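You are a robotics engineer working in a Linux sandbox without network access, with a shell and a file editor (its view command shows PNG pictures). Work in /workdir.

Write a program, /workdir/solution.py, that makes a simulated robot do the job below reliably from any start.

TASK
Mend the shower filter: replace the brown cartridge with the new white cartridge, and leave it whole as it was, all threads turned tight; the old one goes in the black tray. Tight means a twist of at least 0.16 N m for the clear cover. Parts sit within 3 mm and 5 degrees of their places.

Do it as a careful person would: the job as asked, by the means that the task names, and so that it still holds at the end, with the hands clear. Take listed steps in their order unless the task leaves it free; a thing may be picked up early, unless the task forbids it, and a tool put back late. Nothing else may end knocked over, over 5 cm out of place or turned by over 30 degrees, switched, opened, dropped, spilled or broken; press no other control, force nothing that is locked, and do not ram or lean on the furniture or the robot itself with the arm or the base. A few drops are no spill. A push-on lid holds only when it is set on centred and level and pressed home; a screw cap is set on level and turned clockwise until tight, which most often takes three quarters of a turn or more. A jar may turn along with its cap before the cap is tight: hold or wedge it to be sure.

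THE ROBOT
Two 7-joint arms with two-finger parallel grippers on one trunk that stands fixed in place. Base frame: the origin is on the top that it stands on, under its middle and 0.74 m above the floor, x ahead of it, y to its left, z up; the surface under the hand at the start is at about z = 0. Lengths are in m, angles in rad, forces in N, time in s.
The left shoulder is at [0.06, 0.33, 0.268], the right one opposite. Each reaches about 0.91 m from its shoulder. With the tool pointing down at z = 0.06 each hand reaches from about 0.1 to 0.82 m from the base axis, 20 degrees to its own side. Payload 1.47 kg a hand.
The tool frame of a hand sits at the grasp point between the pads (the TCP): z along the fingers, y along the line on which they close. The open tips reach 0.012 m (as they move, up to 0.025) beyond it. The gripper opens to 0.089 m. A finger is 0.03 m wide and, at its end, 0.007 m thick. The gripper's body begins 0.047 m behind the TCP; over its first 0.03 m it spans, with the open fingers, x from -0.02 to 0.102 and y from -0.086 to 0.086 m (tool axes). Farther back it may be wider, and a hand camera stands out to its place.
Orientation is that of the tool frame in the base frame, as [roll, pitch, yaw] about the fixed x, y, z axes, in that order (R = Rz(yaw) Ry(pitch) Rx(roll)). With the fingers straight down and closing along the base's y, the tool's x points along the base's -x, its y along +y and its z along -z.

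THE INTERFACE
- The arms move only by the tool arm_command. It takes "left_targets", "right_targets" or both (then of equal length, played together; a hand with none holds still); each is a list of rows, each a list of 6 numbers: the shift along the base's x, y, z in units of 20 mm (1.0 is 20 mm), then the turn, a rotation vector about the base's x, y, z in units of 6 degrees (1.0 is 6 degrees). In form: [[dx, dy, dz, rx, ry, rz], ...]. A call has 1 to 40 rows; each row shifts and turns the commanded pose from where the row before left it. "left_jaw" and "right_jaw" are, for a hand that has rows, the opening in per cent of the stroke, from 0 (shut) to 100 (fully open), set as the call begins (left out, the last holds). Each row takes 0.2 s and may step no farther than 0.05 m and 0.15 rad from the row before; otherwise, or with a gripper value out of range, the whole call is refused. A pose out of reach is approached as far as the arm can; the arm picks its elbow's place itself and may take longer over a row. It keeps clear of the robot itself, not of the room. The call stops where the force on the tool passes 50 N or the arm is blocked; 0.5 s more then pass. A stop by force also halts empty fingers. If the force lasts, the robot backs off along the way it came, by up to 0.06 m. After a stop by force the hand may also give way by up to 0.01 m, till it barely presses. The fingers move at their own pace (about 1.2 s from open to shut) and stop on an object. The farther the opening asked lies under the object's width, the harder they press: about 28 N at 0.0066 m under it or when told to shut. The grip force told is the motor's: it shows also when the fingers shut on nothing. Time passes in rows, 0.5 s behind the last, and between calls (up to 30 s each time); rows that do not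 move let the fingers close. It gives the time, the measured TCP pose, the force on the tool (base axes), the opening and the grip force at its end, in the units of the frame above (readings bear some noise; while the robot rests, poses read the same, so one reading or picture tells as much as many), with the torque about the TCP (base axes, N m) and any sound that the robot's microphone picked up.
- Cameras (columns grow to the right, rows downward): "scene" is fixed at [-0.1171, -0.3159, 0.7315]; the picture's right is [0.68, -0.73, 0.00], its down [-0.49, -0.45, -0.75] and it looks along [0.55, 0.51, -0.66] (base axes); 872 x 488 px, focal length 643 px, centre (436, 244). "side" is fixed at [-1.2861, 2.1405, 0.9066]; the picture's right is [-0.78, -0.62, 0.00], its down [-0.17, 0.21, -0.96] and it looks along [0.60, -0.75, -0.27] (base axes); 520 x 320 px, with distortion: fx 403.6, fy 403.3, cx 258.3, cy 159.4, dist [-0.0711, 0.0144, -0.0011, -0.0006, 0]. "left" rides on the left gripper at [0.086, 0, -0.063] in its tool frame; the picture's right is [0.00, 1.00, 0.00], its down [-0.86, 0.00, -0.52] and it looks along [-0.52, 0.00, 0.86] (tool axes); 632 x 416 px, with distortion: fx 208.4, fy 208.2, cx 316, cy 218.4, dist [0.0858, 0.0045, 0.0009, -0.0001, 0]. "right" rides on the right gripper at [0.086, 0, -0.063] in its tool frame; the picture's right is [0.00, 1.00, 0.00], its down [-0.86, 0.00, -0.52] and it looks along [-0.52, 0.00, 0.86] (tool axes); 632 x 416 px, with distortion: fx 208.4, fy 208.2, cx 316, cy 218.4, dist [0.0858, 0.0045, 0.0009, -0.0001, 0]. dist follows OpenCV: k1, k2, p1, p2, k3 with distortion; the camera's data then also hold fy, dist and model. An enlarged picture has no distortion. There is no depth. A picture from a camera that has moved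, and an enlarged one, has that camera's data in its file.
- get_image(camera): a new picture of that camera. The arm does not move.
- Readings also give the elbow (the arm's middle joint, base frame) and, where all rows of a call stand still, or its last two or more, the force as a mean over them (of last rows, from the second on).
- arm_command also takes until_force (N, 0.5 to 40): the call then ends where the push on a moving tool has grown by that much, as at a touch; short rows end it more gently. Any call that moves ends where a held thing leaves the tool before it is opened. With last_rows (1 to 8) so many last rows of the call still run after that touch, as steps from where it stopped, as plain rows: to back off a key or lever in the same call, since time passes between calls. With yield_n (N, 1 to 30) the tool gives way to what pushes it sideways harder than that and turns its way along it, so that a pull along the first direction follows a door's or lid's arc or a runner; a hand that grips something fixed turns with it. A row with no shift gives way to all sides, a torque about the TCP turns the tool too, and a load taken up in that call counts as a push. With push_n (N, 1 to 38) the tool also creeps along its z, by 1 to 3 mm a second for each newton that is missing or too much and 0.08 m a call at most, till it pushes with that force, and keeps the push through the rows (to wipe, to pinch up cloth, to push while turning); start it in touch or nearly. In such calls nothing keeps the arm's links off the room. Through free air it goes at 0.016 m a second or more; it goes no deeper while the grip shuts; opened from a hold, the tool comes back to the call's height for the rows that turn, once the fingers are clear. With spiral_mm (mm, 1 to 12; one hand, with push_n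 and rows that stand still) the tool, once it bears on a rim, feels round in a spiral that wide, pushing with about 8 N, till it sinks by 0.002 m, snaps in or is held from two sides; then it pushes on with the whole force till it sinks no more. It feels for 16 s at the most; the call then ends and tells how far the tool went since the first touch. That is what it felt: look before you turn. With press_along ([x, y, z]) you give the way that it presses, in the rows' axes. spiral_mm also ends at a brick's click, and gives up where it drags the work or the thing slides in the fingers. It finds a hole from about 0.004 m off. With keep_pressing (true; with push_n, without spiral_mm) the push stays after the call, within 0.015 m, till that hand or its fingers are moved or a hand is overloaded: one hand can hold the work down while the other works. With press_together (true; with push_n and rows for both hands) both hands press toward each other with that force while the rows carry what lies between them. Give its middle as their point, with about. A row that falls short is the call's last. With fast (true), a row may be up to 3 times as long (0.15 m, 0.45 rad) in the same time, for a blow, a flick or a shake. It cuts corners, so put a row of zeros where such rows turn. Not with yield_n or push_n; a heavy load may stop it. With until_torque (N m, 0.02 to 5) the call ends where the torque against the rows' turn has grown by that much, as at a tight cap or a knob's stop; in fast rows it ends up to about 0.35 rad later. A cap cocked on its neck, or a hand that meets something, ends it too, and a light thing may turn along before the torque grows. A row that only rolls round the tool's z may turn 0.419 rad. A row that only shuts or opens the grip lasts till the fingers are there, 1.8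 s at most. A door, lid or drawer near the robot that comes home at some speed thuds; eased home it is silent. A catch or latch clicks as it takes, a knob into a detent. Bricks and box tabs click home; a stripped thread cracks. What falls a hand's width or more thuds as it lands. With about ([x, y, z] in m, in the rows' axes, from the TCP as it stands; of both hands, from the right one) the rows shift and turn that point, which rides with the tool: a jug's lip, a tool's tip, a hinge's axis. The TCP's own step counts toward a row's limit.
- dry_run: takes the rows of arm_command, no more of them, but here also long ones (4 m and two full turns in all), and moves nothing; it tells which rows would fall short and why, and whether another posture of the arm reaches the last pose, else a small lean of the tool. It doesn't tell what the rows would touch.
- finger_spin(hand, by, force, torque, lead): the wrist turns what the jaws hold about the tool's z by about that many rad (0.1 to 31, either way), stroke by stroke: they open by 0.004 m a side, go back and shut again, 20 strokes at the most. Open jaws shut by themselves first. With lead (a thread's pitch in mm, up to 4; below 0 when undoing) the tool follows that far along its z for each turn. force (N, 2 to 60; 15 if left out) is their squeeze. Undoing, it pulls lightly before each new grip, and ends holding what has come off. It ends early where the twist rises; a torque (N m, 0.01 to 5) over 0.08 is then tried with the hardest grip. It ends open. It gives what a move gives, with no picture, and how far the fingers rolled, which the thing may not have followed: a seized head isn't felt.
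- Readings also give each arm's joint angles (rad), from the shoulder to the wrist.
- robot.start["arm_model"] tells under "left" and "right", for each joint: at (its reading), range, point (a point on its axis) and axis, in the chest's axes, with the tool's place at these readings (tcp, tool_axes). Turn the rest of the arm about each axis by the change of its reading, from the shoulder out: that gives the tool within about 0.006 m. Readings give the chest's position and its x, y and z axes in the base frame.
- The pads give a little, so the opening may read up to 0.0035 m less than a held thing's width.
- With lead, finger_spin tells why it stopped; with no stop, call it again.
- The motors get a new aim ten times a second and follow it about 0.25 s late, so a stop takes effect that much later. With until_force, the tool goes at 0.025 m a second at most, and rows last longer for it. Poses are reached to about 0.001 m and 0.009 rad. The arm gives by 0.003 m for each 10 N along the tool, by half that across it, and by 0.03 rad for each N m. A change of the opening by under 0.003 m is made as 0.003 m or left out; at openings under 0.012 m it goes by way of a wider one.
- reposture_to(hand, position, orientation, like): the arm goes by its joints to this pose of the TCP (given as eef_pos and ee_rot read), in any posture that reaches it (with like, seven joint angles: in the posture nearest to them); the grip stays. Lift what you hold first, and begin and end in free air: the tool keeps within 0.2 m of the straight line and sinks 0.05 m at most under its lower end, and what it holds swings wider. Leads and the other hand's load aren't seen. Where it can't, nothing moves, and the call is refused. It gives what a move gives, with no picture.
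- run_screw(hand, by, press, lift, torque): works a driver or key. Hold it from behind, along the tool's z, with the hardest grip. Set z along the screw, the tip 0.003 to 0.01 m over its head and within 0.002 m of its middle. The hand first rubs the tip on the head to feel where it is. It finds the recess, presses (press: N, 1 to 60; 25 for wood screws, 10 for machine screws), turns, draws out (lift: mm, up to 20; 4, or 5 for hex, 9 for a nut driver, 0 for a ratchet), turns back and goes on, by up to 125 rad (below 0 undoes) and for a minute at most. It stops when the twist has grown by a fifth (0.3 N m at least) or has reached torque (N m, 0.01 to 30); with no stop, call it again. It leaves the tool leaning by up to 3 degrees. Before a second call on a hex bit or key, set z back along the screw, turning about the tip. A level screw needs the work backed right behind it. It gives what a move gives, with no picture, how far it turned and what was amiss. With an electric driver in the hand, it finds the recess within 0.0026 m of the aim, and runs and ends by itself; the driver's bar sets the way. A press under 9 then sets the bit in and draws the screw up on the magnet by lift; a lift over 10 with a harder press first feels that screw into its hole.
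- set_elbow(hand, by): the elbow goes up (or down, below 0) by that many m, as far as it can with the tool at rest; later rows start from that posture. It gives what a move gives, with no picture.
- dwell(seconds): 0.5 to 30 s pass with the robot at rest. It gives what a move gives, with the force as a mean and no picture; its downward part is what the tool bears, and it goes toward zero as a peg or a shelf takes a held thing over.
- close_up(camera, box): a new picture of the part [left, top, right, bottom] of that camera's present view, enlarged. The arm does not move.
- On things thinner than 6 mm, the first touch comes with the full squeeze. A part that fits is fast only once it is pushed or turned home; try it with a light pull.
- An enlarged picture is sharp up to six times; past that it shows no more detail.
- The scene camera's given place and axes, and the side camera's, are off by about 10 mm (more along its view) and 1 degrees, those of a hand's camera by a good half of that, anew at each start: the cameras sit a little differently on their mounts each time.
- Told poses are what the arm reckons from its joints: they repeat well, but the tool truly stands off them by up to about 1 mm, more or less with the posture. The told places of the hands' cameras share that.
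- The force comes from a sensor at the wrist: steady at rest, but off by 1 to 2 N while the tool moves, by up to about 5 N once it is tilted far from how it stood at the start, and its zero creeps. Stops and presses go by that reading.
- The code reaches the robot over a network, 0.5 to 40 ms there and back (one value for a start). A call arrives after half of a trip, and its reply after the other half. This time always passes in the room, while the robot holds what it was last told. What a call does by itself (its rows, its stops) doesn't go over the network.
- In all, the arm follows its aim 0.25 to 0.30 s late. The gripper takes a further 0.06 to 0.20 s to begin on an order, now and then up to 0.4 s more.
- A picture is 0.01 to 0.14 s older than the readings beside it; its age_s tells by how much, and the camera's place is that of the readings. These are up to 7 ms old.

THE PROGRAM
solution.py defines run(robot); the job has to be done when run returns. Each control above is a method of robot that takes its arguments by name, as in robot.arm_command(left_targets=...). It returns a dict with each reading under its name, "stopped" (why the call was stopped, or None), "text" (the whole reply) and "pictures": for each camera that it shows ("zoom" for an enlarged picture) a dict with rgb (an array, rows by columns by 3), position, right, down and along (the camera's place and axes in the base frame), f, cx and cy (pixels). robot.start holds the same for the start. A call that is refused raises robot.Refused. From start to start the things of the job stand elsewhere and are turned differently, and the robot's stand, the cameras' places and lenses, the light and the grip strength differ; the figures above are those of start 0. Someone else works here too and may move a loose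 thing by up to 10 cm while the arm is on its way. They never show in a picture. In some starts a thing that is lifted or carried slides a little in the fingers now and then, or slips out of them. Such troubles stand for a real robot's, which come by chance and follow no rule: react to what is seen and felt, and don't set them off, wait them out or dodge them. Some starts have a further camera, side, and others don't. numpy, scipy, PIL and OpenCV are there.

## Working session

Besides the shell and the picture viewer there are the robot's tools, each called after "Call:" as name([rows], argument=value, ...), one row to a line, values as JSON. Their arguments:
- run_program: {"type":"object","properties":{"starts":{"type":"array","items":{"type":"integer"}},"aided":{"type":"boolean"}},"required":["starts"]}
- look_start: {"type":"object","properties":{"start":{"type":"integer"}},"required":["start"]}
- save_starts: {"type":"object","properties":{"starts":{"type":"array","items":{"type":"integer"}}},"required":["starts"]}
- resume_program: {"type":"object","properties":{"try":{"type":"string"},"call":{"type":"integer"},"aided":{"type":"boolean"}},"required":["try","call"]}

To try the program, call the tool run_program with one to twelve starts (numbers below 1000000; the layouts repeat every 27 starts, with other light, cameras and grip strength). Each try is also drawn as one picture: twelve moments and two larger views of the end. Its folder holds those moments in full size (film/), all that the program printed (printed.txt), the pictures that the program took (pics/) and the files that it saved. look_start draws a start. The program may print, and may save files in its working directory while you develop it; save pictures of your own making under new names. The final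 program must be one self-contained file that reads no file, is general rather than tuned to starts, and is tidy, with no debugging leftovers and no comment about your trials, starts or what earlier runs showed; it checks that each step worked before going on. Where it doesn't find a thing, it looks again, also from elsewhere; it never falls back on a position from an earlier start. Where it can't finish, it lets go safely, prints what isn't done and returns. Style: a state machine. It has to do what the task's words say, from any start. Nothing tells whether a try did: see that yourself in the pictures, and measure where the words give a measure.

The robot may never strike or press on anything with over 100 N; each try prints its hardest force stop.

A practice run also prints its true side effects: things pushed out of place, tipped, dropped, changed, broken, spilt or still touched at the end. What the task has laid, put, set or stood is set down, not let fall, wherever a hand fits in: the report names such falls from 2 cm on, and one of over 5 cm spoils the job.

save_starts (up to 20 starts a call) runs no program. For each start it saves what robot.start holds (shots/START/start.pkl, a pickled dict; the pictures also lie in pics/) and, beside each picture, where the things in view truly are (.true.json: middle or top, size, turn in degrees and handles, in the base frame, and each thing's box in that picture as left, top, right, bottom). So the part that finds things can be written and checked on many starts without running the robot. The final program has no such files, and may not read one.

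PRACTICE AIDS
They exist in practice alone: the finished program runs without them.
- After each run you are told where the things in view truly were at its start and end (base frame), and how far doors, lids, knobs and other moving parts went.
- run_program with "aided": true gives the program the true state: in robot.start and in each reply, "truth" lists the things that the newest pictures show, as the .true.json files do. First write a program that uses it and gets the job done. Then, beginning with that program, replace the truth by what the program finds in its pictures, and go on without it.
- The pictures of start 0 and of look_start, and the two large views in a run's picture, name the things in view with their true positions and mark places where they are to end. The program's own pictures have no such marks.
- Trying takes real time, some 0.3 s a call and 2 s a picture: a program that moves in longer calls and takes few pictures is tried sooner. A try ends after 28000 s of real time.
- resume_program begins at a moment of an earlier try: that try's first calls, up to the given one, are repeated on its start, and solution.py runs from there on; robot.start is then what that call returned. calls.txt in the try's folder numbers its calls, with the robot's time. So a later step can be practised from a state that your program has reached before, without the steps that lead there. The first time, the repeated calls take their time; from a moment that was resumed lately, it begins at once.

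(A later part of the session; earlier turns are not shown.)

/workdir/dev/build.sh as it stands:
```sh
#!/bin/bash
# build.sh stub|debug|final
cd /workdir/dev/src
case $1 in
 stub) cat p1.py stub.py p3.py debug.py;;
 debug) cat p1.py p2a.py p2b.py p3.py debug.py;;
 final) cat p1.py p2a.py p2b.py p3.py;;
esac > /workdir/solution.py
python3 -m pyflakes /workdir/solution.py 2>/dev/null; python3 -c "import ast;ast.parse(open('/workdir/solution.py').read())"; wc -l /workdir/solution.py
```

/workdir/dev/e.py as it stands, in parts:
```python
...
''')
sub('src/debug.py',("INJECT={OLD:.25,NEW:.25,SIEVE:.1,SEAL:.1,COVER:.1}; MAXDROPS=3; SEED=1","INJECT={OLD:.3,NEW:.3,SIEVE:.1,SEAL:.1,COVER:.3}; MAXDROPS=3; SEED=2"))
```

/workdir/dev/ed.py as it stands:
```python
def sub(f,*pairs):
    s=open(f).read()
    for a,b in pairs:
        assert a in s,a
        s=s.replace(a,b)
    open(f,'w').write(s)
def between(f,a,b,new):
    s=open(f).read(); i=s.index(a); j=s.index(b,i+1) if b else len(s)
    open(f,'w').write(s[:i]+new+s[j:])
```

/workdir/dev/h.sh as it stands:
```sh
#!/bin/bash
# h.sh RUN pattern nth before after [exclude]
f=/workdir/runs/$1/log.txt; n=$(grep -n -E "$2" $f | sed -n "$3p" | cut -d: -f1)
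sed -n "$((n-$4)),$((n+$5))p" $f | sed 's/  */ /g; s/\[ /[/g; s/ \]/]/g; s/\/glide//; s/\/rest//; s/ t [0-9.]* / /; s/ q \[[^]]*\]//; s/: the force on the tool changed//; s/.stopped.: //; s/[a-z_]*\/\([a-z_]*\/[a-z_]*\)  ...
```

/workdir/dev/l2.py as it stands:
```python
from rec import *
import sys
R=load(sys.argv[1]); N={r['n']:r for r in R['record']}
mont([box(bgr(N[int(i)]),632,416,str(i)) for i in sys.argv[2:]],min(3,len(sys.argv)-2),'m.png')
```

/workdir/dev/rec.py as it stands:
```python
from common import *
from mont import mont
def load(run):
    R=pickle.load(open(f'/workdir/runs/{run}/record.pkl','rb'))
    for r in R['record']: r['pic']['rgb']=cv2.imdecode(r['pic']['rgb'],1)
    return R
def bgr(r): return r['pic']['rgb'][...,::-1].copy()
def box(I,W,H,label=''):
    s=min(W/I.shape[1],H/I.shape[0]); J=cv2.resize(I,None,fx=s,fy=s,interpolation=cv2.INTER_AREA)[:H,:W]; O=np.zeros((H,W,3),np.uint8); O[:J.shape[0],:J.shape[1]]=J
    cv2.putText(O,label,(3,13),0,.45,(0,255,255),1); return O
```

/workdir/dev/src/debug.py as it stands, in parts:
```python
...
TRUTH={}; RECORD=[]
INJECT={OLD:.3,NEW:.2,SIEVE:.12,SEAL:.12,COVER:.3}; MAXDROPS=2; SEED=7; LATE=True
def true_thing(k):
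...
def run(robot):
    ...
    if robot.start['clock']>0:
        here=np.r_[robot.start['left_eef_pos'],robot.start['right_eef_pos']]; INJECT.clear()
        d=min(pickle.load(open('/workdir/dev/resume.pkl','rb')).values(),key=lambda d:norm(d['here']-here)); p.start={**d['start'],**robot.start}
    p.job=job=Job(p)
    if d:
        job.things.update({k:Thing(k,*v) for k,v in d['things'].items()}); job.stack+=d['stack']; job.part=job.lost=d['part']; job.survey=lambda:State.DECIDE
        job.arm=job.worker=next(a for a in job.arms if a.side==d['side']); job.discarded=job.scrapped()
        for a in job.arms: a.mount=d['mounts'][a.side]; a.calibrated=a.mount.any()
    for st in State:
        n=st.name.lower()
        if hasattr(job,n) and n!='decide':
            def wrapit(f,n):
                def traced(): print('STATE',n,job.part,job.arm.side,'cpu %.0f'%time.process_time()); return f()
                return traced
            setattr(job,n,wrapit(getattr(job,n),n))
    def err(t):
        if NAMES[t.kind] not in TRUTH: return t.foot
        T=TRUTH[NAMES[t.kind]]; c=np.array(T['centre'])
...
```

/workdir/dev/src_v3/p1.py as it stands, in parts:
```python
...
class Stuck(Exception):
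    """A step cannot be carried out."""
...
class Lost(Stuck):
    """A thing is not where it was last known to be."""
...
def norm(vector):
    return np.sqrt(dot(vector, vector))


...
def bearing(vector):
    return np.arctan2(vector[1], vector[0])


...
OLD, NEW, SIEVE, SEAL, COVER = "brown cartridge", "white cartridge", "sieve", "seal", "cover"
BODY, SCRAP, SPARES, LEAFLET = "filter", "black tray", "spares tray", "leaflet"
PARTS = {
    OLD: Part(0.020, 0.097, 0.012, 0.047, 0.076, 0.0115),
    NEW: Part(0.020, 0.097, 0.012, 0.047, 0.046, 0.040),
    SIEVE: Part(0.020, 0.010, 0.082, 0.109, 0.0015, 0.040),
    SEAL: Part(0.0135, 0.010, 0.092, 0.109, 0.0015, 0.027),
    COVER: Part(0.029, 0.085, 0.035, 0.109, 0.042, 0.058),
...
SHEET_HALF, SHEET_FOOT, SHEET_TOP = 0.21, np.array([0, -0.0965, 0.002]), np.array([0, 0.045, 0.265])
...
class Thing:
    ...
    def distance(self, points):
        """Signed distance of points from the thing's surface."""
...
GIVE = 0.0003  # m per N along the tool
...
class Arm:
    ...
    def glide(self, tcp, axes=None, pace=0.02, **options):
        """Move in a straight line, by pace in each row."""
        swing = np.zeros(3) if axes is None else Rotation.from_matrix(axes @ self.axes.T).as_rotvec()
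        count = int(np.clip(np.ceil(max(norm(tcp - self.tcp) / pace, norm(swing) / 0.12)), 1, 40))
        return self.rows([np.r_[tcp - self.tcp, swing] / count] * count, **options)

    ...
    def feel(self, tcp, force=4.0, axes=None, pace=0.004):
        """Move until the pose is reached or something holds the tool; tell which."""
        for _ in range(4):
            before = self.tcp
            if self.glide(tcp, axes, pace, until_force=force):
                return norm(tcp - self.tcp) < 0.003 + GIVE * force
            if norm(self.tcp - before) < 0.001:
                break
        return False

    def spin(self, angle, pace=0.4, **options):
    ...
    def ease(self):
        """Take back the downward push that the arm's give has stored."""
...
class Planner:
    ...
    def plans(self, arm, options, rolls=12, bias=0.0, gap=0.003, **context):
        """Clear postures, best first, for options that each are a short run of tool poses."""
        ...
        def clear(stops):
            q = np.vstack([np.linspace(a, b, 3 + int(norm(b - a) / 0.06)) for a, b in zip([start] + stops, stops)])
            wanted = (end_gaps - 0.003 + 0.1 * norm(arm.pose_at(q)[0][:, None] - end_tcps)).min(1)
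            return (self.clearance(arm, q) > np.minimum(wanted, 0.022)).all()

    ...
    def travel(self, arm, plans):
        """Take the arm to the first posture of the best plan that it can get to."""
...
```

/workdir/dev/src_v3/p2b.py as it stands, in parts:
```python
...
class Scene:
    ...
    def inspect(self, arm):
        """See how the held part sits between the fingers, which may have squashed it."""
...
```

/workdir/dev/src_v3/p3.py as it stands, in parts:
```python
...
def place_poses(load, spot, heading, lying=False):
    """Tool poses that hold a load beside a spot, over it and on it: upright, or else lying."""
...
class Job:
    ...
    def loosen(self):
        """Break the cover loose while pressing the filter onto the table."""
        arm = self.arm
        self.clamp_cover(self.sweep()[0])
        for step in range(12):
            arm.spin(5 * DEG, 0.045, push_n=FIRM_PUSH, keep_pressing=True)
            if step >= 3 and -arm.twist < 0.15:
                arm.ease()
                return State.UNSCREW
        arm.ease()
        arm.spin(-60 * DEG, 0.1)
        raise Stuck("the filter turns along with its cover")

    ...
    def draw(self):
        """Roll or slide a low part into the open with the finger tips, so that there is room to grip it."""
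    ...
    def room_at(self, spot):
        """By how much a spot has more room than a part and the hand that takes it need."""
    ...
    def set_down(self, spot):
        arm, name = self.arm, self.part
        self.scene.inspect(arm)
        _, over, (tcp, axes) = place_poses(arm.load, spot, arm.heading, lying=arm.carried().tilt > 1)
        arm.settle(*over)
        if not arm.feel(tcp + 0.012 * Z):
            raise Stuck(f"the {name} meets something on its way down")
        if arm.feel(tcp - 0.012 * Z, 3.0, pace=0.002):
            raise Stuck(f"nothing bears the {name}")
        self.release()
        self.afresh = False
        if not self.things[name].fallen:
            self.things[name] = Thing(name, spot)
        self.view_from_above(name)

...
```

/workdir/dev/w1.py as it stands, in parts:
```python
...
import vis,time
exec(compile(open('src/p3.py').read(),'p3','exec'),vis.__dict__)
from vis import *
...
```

```bash
cd /workdir/dev; cat src/p2b.py; python3 l2.py 051_start5429 407 409 410
```

```text
# ------------------------------------------------------------------- scene

# How finely a thing is searched for: the step in m, and the headings in degrees.
SEARCH_STEPS = {BODY: (0.007, range(0, 180, 15)), SCRAP: (0.015, range(0, 180, 10)),
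                SPARES: (0.02, range(0, 180, 10)), LEAFLET: (0.025, range(0, 360, 6))}
LIKELY = 0.2  # score in a whole picture from which a place is worth a closer look
CLEAR = 0.36  # share of its outline that lies on edges when a thing is seen where it is expected
SURE = 0.5    # the same for a thing that is searched for
AS_IT_IS = np.zeros((1, 3)), np.eye(3)[None]
ASTRAY = 0.13  # how far round its last place a thing is looked for first
MOUNT_ERRORS = np.array([0.005, 0.005, 0.011, 0.01, 0.01, 0.01])  # usual ones in a camera's told place and axes
DEPTH_ERRORS = MOUNT_ERRORS[2] * np.arange(-2, 3)


@dataclass
class Sighting:
    fit: float
    view: View
    seen: Thing  # the group's first thing as it appears, with the camera's errors
    group: list


@dataclass
class Guess:
    merit: float
    thing: Thing
    arm: Arm  # whose camera saw it

    def like(self, other):
        play = 0.008 if self.arm.calibrated and other.arm.calibrated else 0.025
        return norm(self.thing.middle - other.thing.middle) < play and self.thing.axes[:, 2] @ other.thing.axes[:, 2] > 0.95


class Scene:
    """What is known of the things, and the ways to renew it from pictures."""

    def __init__(self, arms):
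        self.arms = arms
        self.things = {}  # all that is not in a hand
        self.stack = []   # the parts on the filter's body, from below
        self.whole = {}   # each arm's newest whole picture

    def names(self, name):
        """The names of all that moves along with a thing."""
        return [BODY] + self.stack if name == BODY or name in self.stack else [name]

    def group(self, name):
        return [self.things[n] for n in self.names(name)]

    def note(self, group):
        self.things.update({thing.kind: thing for thing in group})

    def shift(self, name, by):
        self.note([thing.moved(by) for thing in self.group(name)])

    def floor(self, points):
        return TRAY_FLOOR * sum(self.things[name].covers(points) for name in TRAYS)

    def ground(self, points):
        """The height of the table, or of a tray's floor or rim, under points."""
        return sum(height * self.things[name].covers(points)
                   - (height - TRAY_FLOOR) * self.things[name].covers(points, TRAY_WALL)
                   for name, (_, _, height) in TRAYS.items())

    def carrier(self, name):
        """The thing on whose axis a part sits in the filter."""
        return self.things[self.stack[0] if name in (SIEVE, SEAL) and self.stack else BODY]

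    def mount(self, name, z):
        carrier = self.carrier(name)
        self.things[name] = Thing(name, carrier.axis_at(z), carrier.axes)
        if name not in self.stack:
            self.stack.append(name)

    # Poses in which a thing may be, each as feet, axes and the step between them.

    def resting(self, kind, middle, reach, tilt=0):
        step, headings = (0.009, range(0, 360, 15)) if tilt == 90 else SEARCH_STEPS.get(kind, (0.006, [0]))
        feet = np.repeat(grid(middle, reach, step), len(headings), 0)
        feet = feet[self.floor(feet) == 0] if kind == BODY else feet
        axes = turn(Z, np.resize(headings, len(feet)) * DEG) @ turn(Y, tilt * DEG)
        if kind in PARTS:
            feet[:, 2] = self.floor(feet) - Thing(kind, np.zeros(3), axes[0]).bottom
        if kind == LEAFLET:
            facing = np.all([dot(self.things[name].foot - feet, axes[:, :, 1]) < SHEET_FOOT[1] for name in TRAYS], 0)
            return feet[facing], axes[facing], step
        return feet, axes, step

    def perched(self, kind):
        part, random = PARTS[kind], np.random.default_rng(0)
        axes = Rotation.random(100000, random).as_matrix()
        top = part.mouth + max(part.radius, part.height / 2)
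        middles = self.things[BODY].foot + random.uniform((-0.05, -0.05, 0.02), (0.05, 0.05, top), (len(axes), 3))
        return middles - axes[:, :, 2] * part.height / 2, axes, 0.011

    def threaded(self, kind):
        carrier, heights = self.carrier(kind), np.arange(PARTS[kind].seat, PARTS[kind].mouth + 0.002, 0.003)
        return np.array([carrier.axis_at(z) for z in heights]), np.array([carrier.axes] * len(heights)), 0.003

    # Pictures.

    def look(self, arm, group=None, hands=True):
        """Take a picture, enlarged on a group of things if one is given."""
        balls = np.vstack([np.column_stack(a.balls(a.joints)[:2]) for a in self.arms if hands or a is not arm])
        if group is None:
            self.whole[arm] = View(arm, arm.call("get_image", camera=arm.side)["pictures"][arm.side], balls)
            return self.whole[arm]
        box = self.whole[arm].frame(Shape(group, 0.008).edges[:, :3], 0.018)
        return View(arm, arm.robot.close_up(camera=arm.side, box=box)["pictures"]["zoom"], balls)

    def discover(self, views):
        """Find the things in pictures of the whole workplace; tell what is still missing."""
        for name in (SCRAP, SPARES, LEAFLET):
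            if name not in self.things:
                score, group = sift(views, [Thing(name, np.zeros(3))], *self.resting(name, *WORKPLACE), count=3)[0]
                if score < LIKELY * len(views):
                    return name
                self.note(group)
        for name, view in product((BODY, NEW), self.whole.values()):
            view.blank(self.things[LEAFLET])
            inside = [OLD, SIEVE, SEAL, COVER] if name == BODY else []
            group = [Thing(name, np.zeros(3))] + [Thing(kind, Z * PARTS[kind].seat) for kind in inside]
            if name not in self.things and self.find(view, group, *(WORKPLACE if inside else (self.things[SPARES].foot, 0.2))):
                self.stack += inside
        return next((name for name in (BODY, NEW) if name not in self.things), None)

    def sight(self, arm, group, askew=False, view=None):
        """Match a group of things in an enlarged picture; what is inside the filter may lean in it."""
        view, pivot = view or self.look(arm, group), group[0].middle
        inside = [thing.kind for thing in group[1:] if thing.kind != COVER]

        def placed(offsets):
            lean, rotation = Rotation.from_rotvec([(*offsets[6:], 0), offsets[3:6]]).as_matrix()
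            return [(thing.moved(0, lean, group[1].foot) if thing.kind in inside else thing)
                    .moved(offsets[:3], rotation, pivot) for thing in group]

        height, tilt = (0.006, 0.1) if askew else (0.0007, 0.005) if arm.calibrated else (0.005, 0.015)
        spread = np.array([0.004, 0.004, height, tilt, tilt, 0.12, 0.02, 0.02])
        away = np.r_[unit(pivot - view.pose[0]), np.zeros(5)]
        matches = [view.match(placed, spread, away * depth) for depth in ([0] if arm.calibrated else DEPTH_ERRORS)]
        offsets, fit = max(matches, key=lambda match: match[1])
        return Sighting(fit, view, placed(offsets)[0], placed(offsets * (1, 1, askew, askew, askew, 1, 1, 1)))

    def find(self, view, group, middle, reach=ASTRAY):
        """Find a standing group within some reach of a point; None if it is not seen there."""
        kind = group[0].kind
        for score, found in sift([view], group, *self.resting(kind, middle, reach), count=4):
            if score > LIKELY and not self.taken(found[0]):
                sighting = self.sight(view.arm, found) if kind in TURNED else Sighting(0.9 * score, view, found[0], found)
                if sighting.fit > SURE:
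                    self.note(sighting.group)
                    return sighting
        return None

    def taken(self, thing):
        """Whether the other cartridge is at this one's place."""
        twin = self.things.get({OLD: NEW, NEW: OLD}.get(thing.kind))
        return twin is not None and norm(twin.middle - thing.middle) < 0.02

    def review(self, arm, but=()):
        """Take a whole picture and follow the things in it that have left their places."""
        view = self.look(arm)
        for name in sorted(set(self.things) - {*self.stack, *but}, key=lambda name: (name != LEAFLET, name)):
            shape = Shape(self.group(name), 0.008)
            edging, share = view.edging(shape, *AS_IT_IS, 0.005)
            near = name not in TURNED or norm(self.things[name].foot - view.pose[0]) < 0.4
            if near and share > 0.6 and edging + view.colouring(shape, *AS_IT_IS, hastily=False) < 1.5 * LIKELY * share:
                self.find(view, self.group(name), self.things[name].foot)
            if name == LEAFLET:
                view.blank(self.things[LEAFLET])
        return view

    def locate(self, arm, name):
        """See a thing at or near its last place."""
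        view, group = self.review(arm, but=self.names(name)), self.group(name)
        first, askew = group[0], group[0].tilt > 0.01
        for reach in () if askew else (0.015, ASTRAY) if name in TURNED else (ASTRAY,):
            sighting = self.find(view, group, first.foot, reach)
            if sighting:
                return sighting
        sighting = self.sight(arm, group, askew) if name in TURNED else None
        if not sighting or sighting.fit < CLEAR + 0.1 * askew:
            raise Lost(first, "is not at its place")
        self.note(sighting.group)
        return sighting

    def seek(self, arm, name):
        """Look under the hand for a thing that may have fallen; tell the poses that it may be in."""
        view = self.review(arm, but=self.names(name))
        if name not in PARTS:
            return [Guess(1.0, self.things[name], arm)] if self.find(view, self.group(name), view.pose[0], 0.27) else []
        pools = [(self.resting(name, view.pose[0], 0.27, tilt), False, None) for tilt in (0, 90, 180)]
        pools += [(poses, True, self.ground) for poses, _, _ in pools[:2]]
        pools += [(self.threaded(name), True, None), (self.perched(name), True, None)]
        guesses = []
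        for poses, askew, ground in pools:
            for score, (thing,) in sift([view], self.group(name), *poses, count=3, askew=askew, ground=ground):
                if score > LIKELY and self.credible(view, thing):
                    thing, fit = self.examine(arm, thing, askew)
                    fit -= 0.05 if ground else 0.1 * askew  # the freer a pose, the better it fits by chance
                    on_stem = name in (OLD, NEW) and thing.tilt > 120 * DEG  # any drum fits with its stem hidden
                    if fit > SURE and self.rests(thing):
                        guesses.append(Guess((fit - CLEAR + score / 5) / (3 if on_stem else 1), thing, arm))
        return sorted(guesses, key=lambda guess: -guess.merit)

    def examine(self, arm, thing, askew):
        """Match a part whose pose is only guessed in an enlarged picture; tell its pose and its fit."""
        view, starts = self.look(arm, [thing]), [thing, thing.flipped()] if thing.kind == COVER else [thing]
        best = max((self.sight(arm, [start], askew, view) for start in starts), key=lambda sighting: sighting.fit)
        if best.fit > CLEAR:
            best = self.sight(arm, best.group, askew, view)
        thing = best.group[0]
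        return thing.flipped() if thing.kind in (SIEVE, SEAL) and thing.tilt > np.pi / 2 else thing, best.fit

    def conclude(self, rounds, needed):
        """Take the best guess that enough rounds of looking bear out; tell whether there is one."""
        rated = []
        for guess in chain(*rounds):
            merits = [max((other.merit for other in guesses if other.like(guess)), default=0) for guesses in rounds]
            if np.count_nonzero(merits) >= needed:
                rated.append((sum(merits) + guess.merit, guess.thing))
        if rated and rated[0][1].kind in PARTS:
            self.accept(max(rated, key=lambda pair: pair[0])[1])
        return bool(rated)

    def credible(self, view, thing):
        """Whether a picture shows enough of a part in this pose to tell it from other things."""
        shape = Shape([thing], 0.008)
        if self.taken(thing) or view.edging(shape, *AS_IT_IS, 0.005)[1] < 0.8:
            return False
        if thing.kind == SIEVE:  # seen edge on, it is like any pair of lines
            return abs(unit(thing.middle - view.pose[0]) @ thing.axes[:, 2]) > 0.3
        return thing.kind in (NEW, COVER) or view.colouring(shape, *AS_IT_IS, hastily=False) > 0.1

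    def in_filter(self, thing):
        """Whether a part stands on the axis of what carries it in the filter."""
        part = PARTS[thing.kind]
        return (not thing.fallen and thing.tilt * part.height < 0.009 and part.seat - 0.004 < thing.foot[2] < part.mouth + 0.004
                and norm(thing.foot - self.carrier(thing.kind).axis_at(thing.foot[2])) < 0.006)

    def level(self, thing):
        """Whether a part stands or lies flat on the table or in a tray."""
        return abs(np.sin(2 * thing.tilt)) < 0.25 and abs(thing.bottom - self.floor(thing.middle)) < 0.008

    def rests(self, thing):
        """Whether something bears a part in this pose."""
        points = Shape([thing], 0.004).outline(thing.middle + X + Y)[0]
        others = [other for other in self.things.values() if other.kind != thing.kind]
        leaning = thing.bottom > -0.006 and min(other.distance(points).min() for other in others) < 0.015
        core = at_height(thing.middle, 0.02) if self.level(thing) else thing.middle
        apart = all(other.distance(core) > 0 for other in others if other.kind in (BODY, COVER, LEAFLET))
        sunk = any(other.distance(points).min() < -0.005 for other in others if other.kind in (OLD, NEW))
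        return apart and not sunk and (self.level(thing) or leaning)

    def accept(self, thing):
        """Note where a part has come to rest."""
        name = thing.kind
        if self.in_filter(thing):
            self.mount(name, thing.foot[2])
        elif self.level(thing) and not thing.fallen:
            self.things[name] = Thing(name, at_height(thing.middle, self.floor(thing.middle)))
        else:
            self.things[name] = thing

    def inspect(self, arm):
        """See how the held part sits between the fingers, which may have squashed it."""
        held, axes = arm.carried(), arm.axes
        squash = axes @ np.diag([1, arm.opening / PARTS[SEAL].grip_width if held.kind == SEAL else 1, 1]) @ axes.T

        def placed(offsets, form=squash):
            return [held.moved(axes @ offsets[:3], form @ Rotation.from_rotvec(axes[:, :2] @ offsets[3:]).as_matrix(),
                               arm.tcp + 0.015 * axes[:, 2])]

        slides = np.arange(0, PARTS[held.kind].height - PARTS[held.kind].grip_at, 0.012)
        view = self.look(arm, [held, held.moved(-Z * slides[-1])], hands=False)
        offsets, fit = view.match(placed, np.array([0.0015, 0.0007, 0.0015, 0.015, 0.04]))
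        for swing, slide in product((0, -0.2, 0.2, -0.4, 0.4), slides):
            slid, merit = view.match(placed, np.array([0.005, 0.0007, 0.005, 0.015, 0.12]), np.r_[-slide * axes[2], 0, swing])
            merit -= 0.02 + 4 * norm(slid[:3]) + 0.2 * abs(slid[4])  # a greater change needs better proof
            if merit > fit:
                offsets, fit = slid, merit
            if fit > SURE + 0.1:
                break
        if fit > CLEAR:
            arm.take(placed(offsets, np.eye(3))[0])

    def calibrate(self, arm, sightings):
        """Correct the camera's mount so that the filter, as seen from several sides, stands upright in one place."""
        rows, wanted = [np.eye(6, 8) / MOUNT_ERRORS[:, None]], [np.zeros(6)]
        for sighting in sightings:
            (eye, axes), seen = sighting.view.pose, sighting.seen
            for shift, lever, aim, error, noise in ((axes, seen.foot - eye, -np.eye(3, 2), seen.foot, 0.0006),
                                                    (0 * axes, Z, np.zeros((3, 2)), seen.axes[:, 2] - Z, 0.004)):
                rows.append(np.hstack([shift, np.cross(axes.T, lever).T, aim]) / noise)
                wanted.append(-error / noise)
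        solution, misfit = np.linalg.lstsq(np.vstack(rows), np.concatenate(wanted), rcond=None)[:2]
        if misfit[0] > 100:
            raise Stuck("the views of the filter disagree")
        arm.mount, arm.calibrated = solution[:6], True
        self.shift(BODY, at_height(solution[6:], 0) - self.things[BODY].foot)
```

View /workdir/dev/m.png

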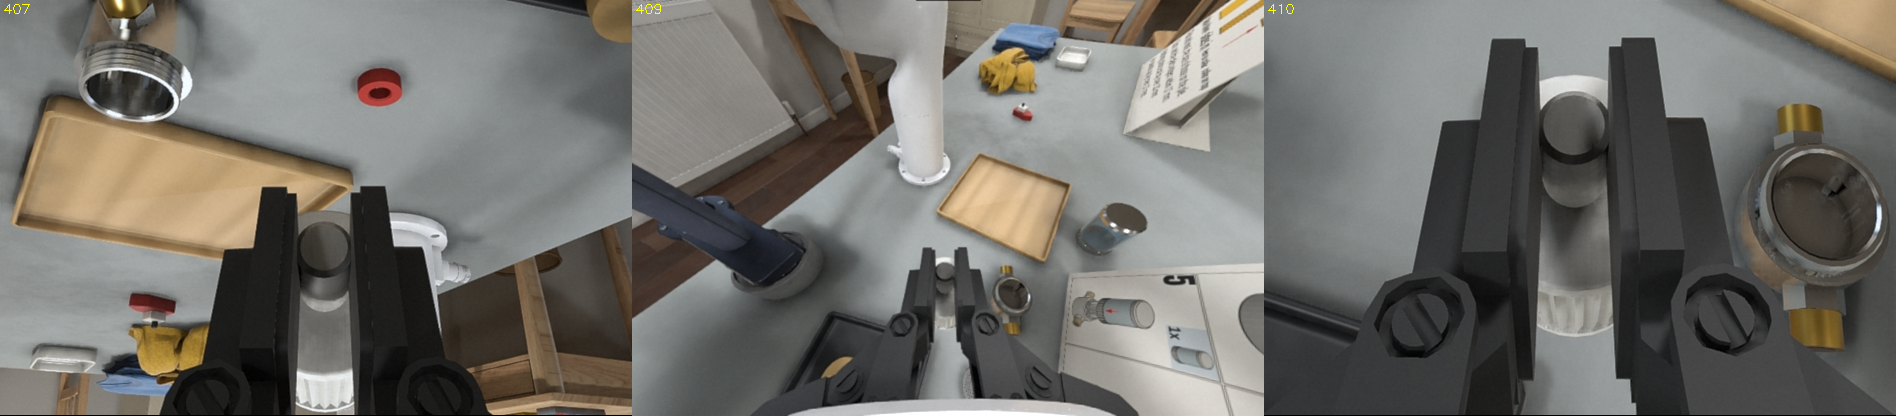

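```bash
cd /workdir/dev; ./h.sh 051_start5430 "fingers meet something over the seal" 1 14 22;  ./h.sh 051_start5430 "no proper grip on the seal" 1 12 0; grep -n -B8 "fingers meet something over the seal" ../runs/051_start5430/log.txt | grep -E "close_up" | head -2 | cut -c1-60
```

```text
 V sight fit 0.51 seal e[-8. -20.6 79.4] tilt 77/90 
 V sight fit 0.47 seal e[-9.4 -20.3 78.7] tilt 76/90 
 V sight fit 0.68 seal e[-20. -21.6 95.3] tilt 108/90 
 V sight fit 0.71 seal e[-21. -22.9 99.3] tilt 108/90 
STATE pick seal left cpu 106
 #455 pick/travel/swing l [0.2619 0.1848 0.1741] F [-0.2 0.1 -0.6] Mz 0.0 w 0.0887 0.0 
 #456 spread/jaw l [0.2618 0.1848 0.1751] F [-0.3 -0.1 -0.6] Mz 0.0 w 0.0409 0.0 
 V sight fit 0.94 seal e[-0.9 0.6 0.5] tilt 90/90 
 #459 grasp/feel l [0.2619 0.185 0.0357] F [-0.2 0. -0.1] Mz 0.0 w 0.0409 0.3 {'row 36 )'}
 #460 grasp/feel l [0.2622 0.1846 0.0361] F [0.1 -0.2 -0.3] Mz 0.01 w 0.0409 0.3 {'row 1 ( '}
pick: the fingers meet something over the seal
STATE recover seal left cpu 107
 #461 back_off/rise l [0.262 0.185 0.1743] F [-0.2 0.2 -0.6] Mz 0.0 w 0.0409 0.0 
STATE pick seal left cpu 107
 #462 pick/travel/swing l [0.2618 0.1849 0.1739] F [-0.3 0.4 -0.6] Mz -0.01 w 0.0409 0.1 
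 V sight fit 0.93 seal e[-1. 0.5 0.7] tilt 90/90 
 #465 grasp/feel l [0.2623 0.1848 0.0359] F [-0.4 0.2 -0.3] Mz -0.01 w 0.0409 0.0 {'row 35 )'}
 #466 grasp/feel l [0.2626 0.1847 0.0358] F [0. 0. 0.7] Mz -0.01 w 0.0412 0.2 {'row 1 ( '}
pick: the fingers meet something over the seal
STATE recover seal left cpu 109
 #467 back_off/rise l [0.2621 0.1852 0.1749] F [-0.4 0.1 -0.7] Mz -0.02 w 0.0409 0.0 
STATE search seal left cpu 109
 #468 search/travel/swing l [0.2618 0.1924 0.2204] F [-0.4 0.3 -0.7] Mz 0.02 w 0.0409 0.0 
 #469 spread/jaw l [0.2619 0.1922 0.2204] F [-0.3 0.2 -0.6] Mz 0.01 w 0.0887 0.1 
 V sight fit 0.33 seal e[2.9 5.9 -8.] tilt 0/90 
 V sight fit 0.27 seal e[2. 4.7 -8.] tilt 0/90 
 #382 touch_top/feel l [0.2282 0.1194 0.1171] F [-0.7 0.3 0.2] Mz 0.02 w 0.018 0.0 {'row 22 )'}
 #383 touch_top/feel l [0.2286 0.1191 0.1171] F [-0.5 0.3 -0.3] Mz 0.02 w 0.018 0.2 {'row 2 ( '}
 #384 touch_top/rise l [0.2283 0.1192 0.1749] F [-0.4 0.2 -0.8] Mz 0.01 w 0.018 0.1 
STATE pick seal left cpu 88
 #385 pick/travel/swing l [0.3472 0.0781 0.1747] F [-0.6 0.4 -0.7] Mz 0.01 w 0.018 0.1 
 #386 spread/jaw l [0.3472 0.0784 0.1748] F [-0.7 0. -0.5] Mz 0.01 w 0.0487 0.0 
 V sight fit 0.94 seal e[-1.3 0.6 0.] tilt 0/0 
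 #389 grasp/feel l [0.347 0.0786 0.0274] F [-0.5 0.3 -0.5] Mz 0.01 w 0.0487 0.1 
 #390 grip/jaw l [0.347 0.0787 0.0274] F [-0.4 0.4 -0.6] Mz 0.02 w 0.0 21.4 
pick: the left hand has no proper grip on the seal
782-  #458 approach/locate/sight/look close_up
792-  #464 approach/locate/sight/look close_up
```

```bash
cd /workdir/dev; python3 l2.py 051_start5430 457 458;  ./h.sh 051_start5430 "no proper grip on the seal" 1 0 12
```

```text
pick: the left hand has no proper grip on the seal
STATE recover seal left cpu 89
 #391 back_off/jaw l [0.347 0.0787 0.0274] F [-0.4 0.5 -0.5] Mz 0.02 w 0.018 0.1 
 #392 back_off/rise l [0.3466 0.0782 0.1745] F [-0.4 0.1 -0.9] Mz 0.02 w 0.018 0.1 
STATE pick seal left cpu 89
 #393 pick/travel/swing l [0.3468 0.0783 0.1755] F [-0.2 0.1 -0.5] Mz 0.02 w 0.018 0.0 
 #394 spread/jaw l [0.3468 0.0783 0.1754] F [-0.2 0.1 -0.6] Mz 0.01 w 0.0487 0.2 
 T red seal [0.297, 0.091, 0.005] 129.0 0
 V sight fit 0.98 seal e[-0.7 1.3 -0.] tilt 0/0 
```

View /workdir/dev/m.png

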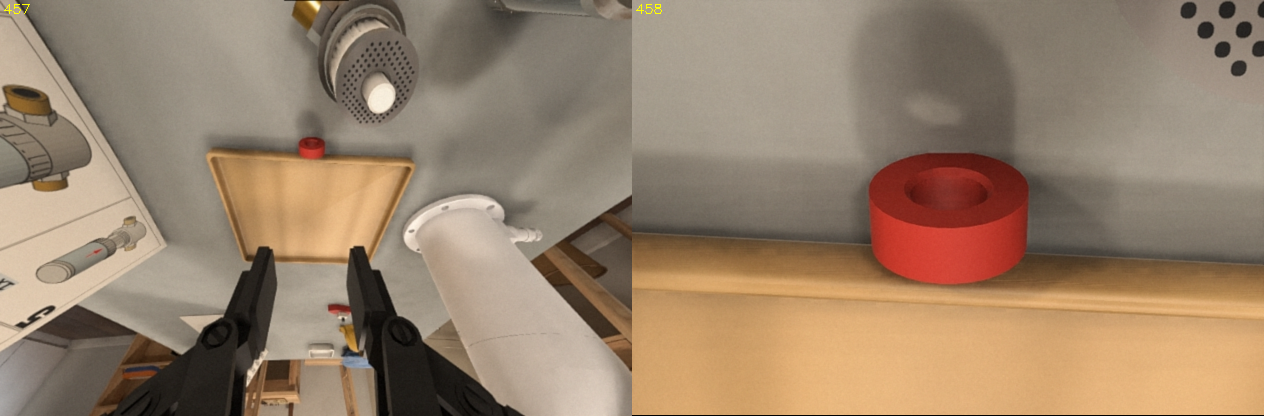

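```bash
cd /workdir/dev; python3 - <<'E'
from ed import *
sub('src/p1.py',('''        """Move until the pose is reached or something holds the tool; tell which."""
        for _ in range(4):
            before = self.tcp
            if self.glide(tcp, axes, pace, until_force=force):
                return norm(tcp - self.tcp) < 0.003 + GIVE * force
            if norm(self.tcp - before) < 0.001:
                break
        return False
''','''        """Move toward a pose until something holds the tool; tell whether it got there."""
        for _ in range(4):
            before = self.tcp
            if self.glide(tcp, axes, pace, until_force=force) or norm(self.tcp - before) < 0.001:
                break
        return norm(tcp - self.tcp) < 0.003 + GIVE * force
'''))
sub('src/p3.py',('''            arm.ease()
            self.scene.inspect(arm)
        height =''','''            arm.ease()
        self.scene.inspect(arm)
        height ='''),
("        if arm.feel(tcp - 0.012 * Z, 3.0, pace=0.002):\n            raise Stuck(f\"nothing bears","        if arm.feel(tcp - 0.04 * Z, 3.0, pace=0.002):\n            raise Stuck(f\"nothing bears"))
E
grep -B14 -A12 "park: the right arm has no" ../runs/051_start5423/log.txt | grep -v -E "V s|T " | cut -c1-190; echo; grep -B12 -A6 -m1 "^fit: " ../runs/051_start5430/log.txt | cut -c1-190
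```

```text
  #213 look_from/travel/swing/swing l t 333.2 [0.388  0.1892 0.3269] F [-0.1  0.4  0.3] Mz -0.02 w 0.0699 0.0 q [ 0.6 -0.5 -0.7  2.4  0.7  1.3 -0.5] 
  #214 look_from/travel/swing/swing l t 336.3 [0.3298 0.4808 0.3801] F [0.4 0.1 0.2] Mz 0.02 w 0.0699 0.1 q [ 0.6 -0.8 -0.6  2.1 -0.4  1.7  1.6] 
STATE park brown cartridge right cpu 52
  #215 park/travel/swing r t 338.9 [0.5555 0.1947 0.2538] F [-0.4  0.4 -1.5] Mz 0.01 w 0.012 28.0 q [ 0.8  0.8  0.1  0.8 -0.   1.3  2.9] 
  #216 park/review/look get_image
  #217 park/set_down/inspect/look close_up
      V inspect fit 0.69 0.69 brown e[ 0.1 -0.1 -0.8] tilt 0/0 load [ 0.0152 -0.      0.1021] [-0.1921 -0.0038 -0.9814]
  #218 park/set_down/settle/glide r t 340.2 [0.5442 0.1725 0.2536] F [ 0.2  0.1 -0.5] Mz 0.0 w 0.012 27.6 q [ 0.7  0.7  0.1  1.1 -0.   1.2  2.9] 
  #219 park/set_down/feel/glide r t 347.8 [0.5434 0.173  0.1139] F [ 0.4  0.4 -0.3] Mz 0.02 w 0.012 28.0 q [0.8 0.8 0.1 1.3 0.  0.9 2.9] 
  #220 park/set_down/feel/glide r t 349.9 [0.5437 0.1736 0.104 ] F [ 0.2 -0.1  0.6] Mz 0.01 w 0.012 28.0 q [0.8 0.8 0.1 1.3 0.  0.8 2.9] {'stopped': 'row 8 (): the force on the tool changed'
  #221 park/set_down/feel/glide r t 351.0 [0.5438 0.1733 0.104 ] F [0.2 0.1 1.1] Mz 0.02 w 0.012 27.6 q [0.8 0.8 0.1 1.3 0.  0.8 2.9] {'stopped': 'row 3 (): the force on the tool changed'}
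  #222 set_down/release/jaw/rest r t 352.2 [0.5438 0.1733 0.1039] F [ 0.5 -0.2  0. ] Mz 0.02 w 0.0255 0.0 q [0.8 0.8 0.1 1.3 0.  0.8 2.9] 
  #223 set_down/release/rise/glide r t 353.7 [0.5429 0.1731 0.1743] F [0.1 0.  0.1] Mz 0.01 w 0.0255 0.2 q [0.8 0.7 0.1 1.2 0.  1.  2.9] 
park: the right arm has no clear way
STATE recover brown cartridge right cpu 52
  #224 look_from/travel/swing/swing r t 356.1 [ 0.5435 -0.1945  0.3958] F [0.  0.1 0.2] Mz 0.0 w 0.0255 0.0 q [ 0.6 -0.  -0.2  1.7 -0.2  1.4  2.2] 
  #225 look_from/travel/swing/swing r t 358.5 [ 0.3305 -0.4792  0.38  ] F [ 0.2 -0.1  0.1] Mz 0.01 w 0.0255 0.0 q [ 0.6 -0.8 -0.6  2.1 -0.4  1.7  1.6] 
STATE calibrate brown cartridge left cpu 52
  #226 calibrate/travel/swing l t 360.3 [0.5063 0.0964 0.17  ] F [ 0.  -0.3  0.2] Mz 0.01 w 0.0699 0.3 q [ 0.5  0.2 -0.1  2.   0.   1.   2. ] 
  #227 calibrate/locate/review/look get_image
  #228 review/find/sight/look close_up
  #229 locate/find/sight/look close_up

      V inspect fit 0.66 0.66 white e[-0.3  0.5 -0.4] tilt 1/0 load [ 0.0092 -0.0001  0.0736] [-0.1844  0.0018 -0.9828]
STATE fit white cartridge left cpu 41
  #193 fit/approach/travel/swing l t 338.0 [0.2159 0.1336 0.2243] F [-0.4  0.  -0.7] Mz 0.0 w 0.0397 26.8 q [ 0.9 -0.6  0.   2.6  0.   1.4  0. ] 
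      T white cartridge [0.213, 0.136, 0.199] -124.0 1
  #194 approach/locate/review/look get_image
      V sift 300 1.32 0.79 0.53 0.50 filte e[-0.3 -0. ] yaw 0
  #195 locate/find/sight/look close_up
      V sight fit 0.74 filte e[-0.4 -0. ] yaw 0 
  #196 fit/inspect/look close_up
      V inspect fit 0.69 0.69 white e[-0.2  0.4 -0.3] tilt 0/1 load [ 0.0089 -0.0002  0.0737] [-0.1837  0.0015 -0.983 ]
INJECTED drop white cartridge fit/settle/glide [0.2128 0.1375 0.1502]
  #199 fit/settle/glide l t 343.9 [0.2324 0.1142 0.1289] F [0.1 0.1 0.1] Mz 0.01 w 0.0 17.4 q [ 0.9 -0.4  0.   2.7  0.   1.   0. ] 
fit: the white cartridge slipped from the fingers
STATE recover white cartridge left cpu 42
  #200 recover/back_off/jaw/rest l t 345.1 [0.2328 0.1136 0.1288] F [-0.1  0.  -0.1] Mz 0.0 w 0.018 0.0 q [ 0.9 -0.4  0.   2.7  0.   1.   0. ] 
  #201 recover/back_off/rise/glide l t 346.6 [0.2329 0.1145 0.1749] F [ 0.2 -0.2 -0.5] Mz 0.01 w 0.018 0.0 q [ 0.9 -0.5  0.   2.6  0.   1.2  0. ] 
STATE search white cartridge left cpu 42
  #202 search/look_from/travel/swing l t 347.7 [0.2295 0.1182 0.2205] F [ 0.2 -0.5  0.1] Mz 0.01 w 0.018 0.1 q [ 0.9 -0.7 -0.   2.7 -0.   1.2  0. ] 
  #203 search/spread/jaw/rest l t 349.5 [0.2293 0.1181 0.2202] F [ 0.  -0.4 -0.1] Mz 0.0 w 0.0887 0.0 q [ 0.9 -0.7 -0.   2.7 -0.   1.2  0. ] 
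```

```bash
cd /workdir/dev; python3 - <<'E'
from ed import *
sub('src/debug.py',("INJECT={OLD:.3,NEW:.2,SIEVE:.12,SEAL:.12,COVER:.3}; MAXDROPS=2; SEED=7; LATE=True","INJECT={}; MAXDROPS=2; SEED=7; LATE=True; STAGE=True"),
("    for st in State:\n","""    if STAGE:
        kind=(COVER,OLD,NEW)[p.rng.integers(3)]; d0=job.decide; todo=[1]
        def staged():
            arm=job.arm
            if not (todo and arm.load and arm.load.kind==kind): return d0()
            todo.clear(); L=job.things[LEAFLET]; job.part=kind; print('STAGING',kind)
            spots=[L.foot+L.axes@(x,SHEET_FOOT[1]-y,0) for x in np.arange(-.16,.17,.04) for y in (.06,.08)]
            opts=[(s,bearing(L.axes[:,0])+h) for s in spots for h in (0,np.pi)]
            plan=job.planner.travel(arm,job.planner.plans(arm,[place_poses(arm.load,s,h,True) for s,h in opts],rolls=48,touching=[kind],bias=[-100*job.room_at(s-.06*L.axes[:,1]) for s,h in opts]))
            job.set_down(opts[plan.option][0]); w0=job.way_out; job.way_out=lambda n:L.axes[:,1]
            try:
                while L.distance(job.things[kind].middle)>PARTS[kind].radius+.004 and job.draws<4: job.draw()
            finally: job.way_out=w0; job.draws=0; print('STAGED',L.distance(job.things[kind].middle)-PARTS[kind].radius)
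            raise Lost(job.things[kind],'is staged')
        job.decide=staged
    for st in State:
"""))
E
./build.sh debug
```

```text
2061 /workdir/solution.py
```

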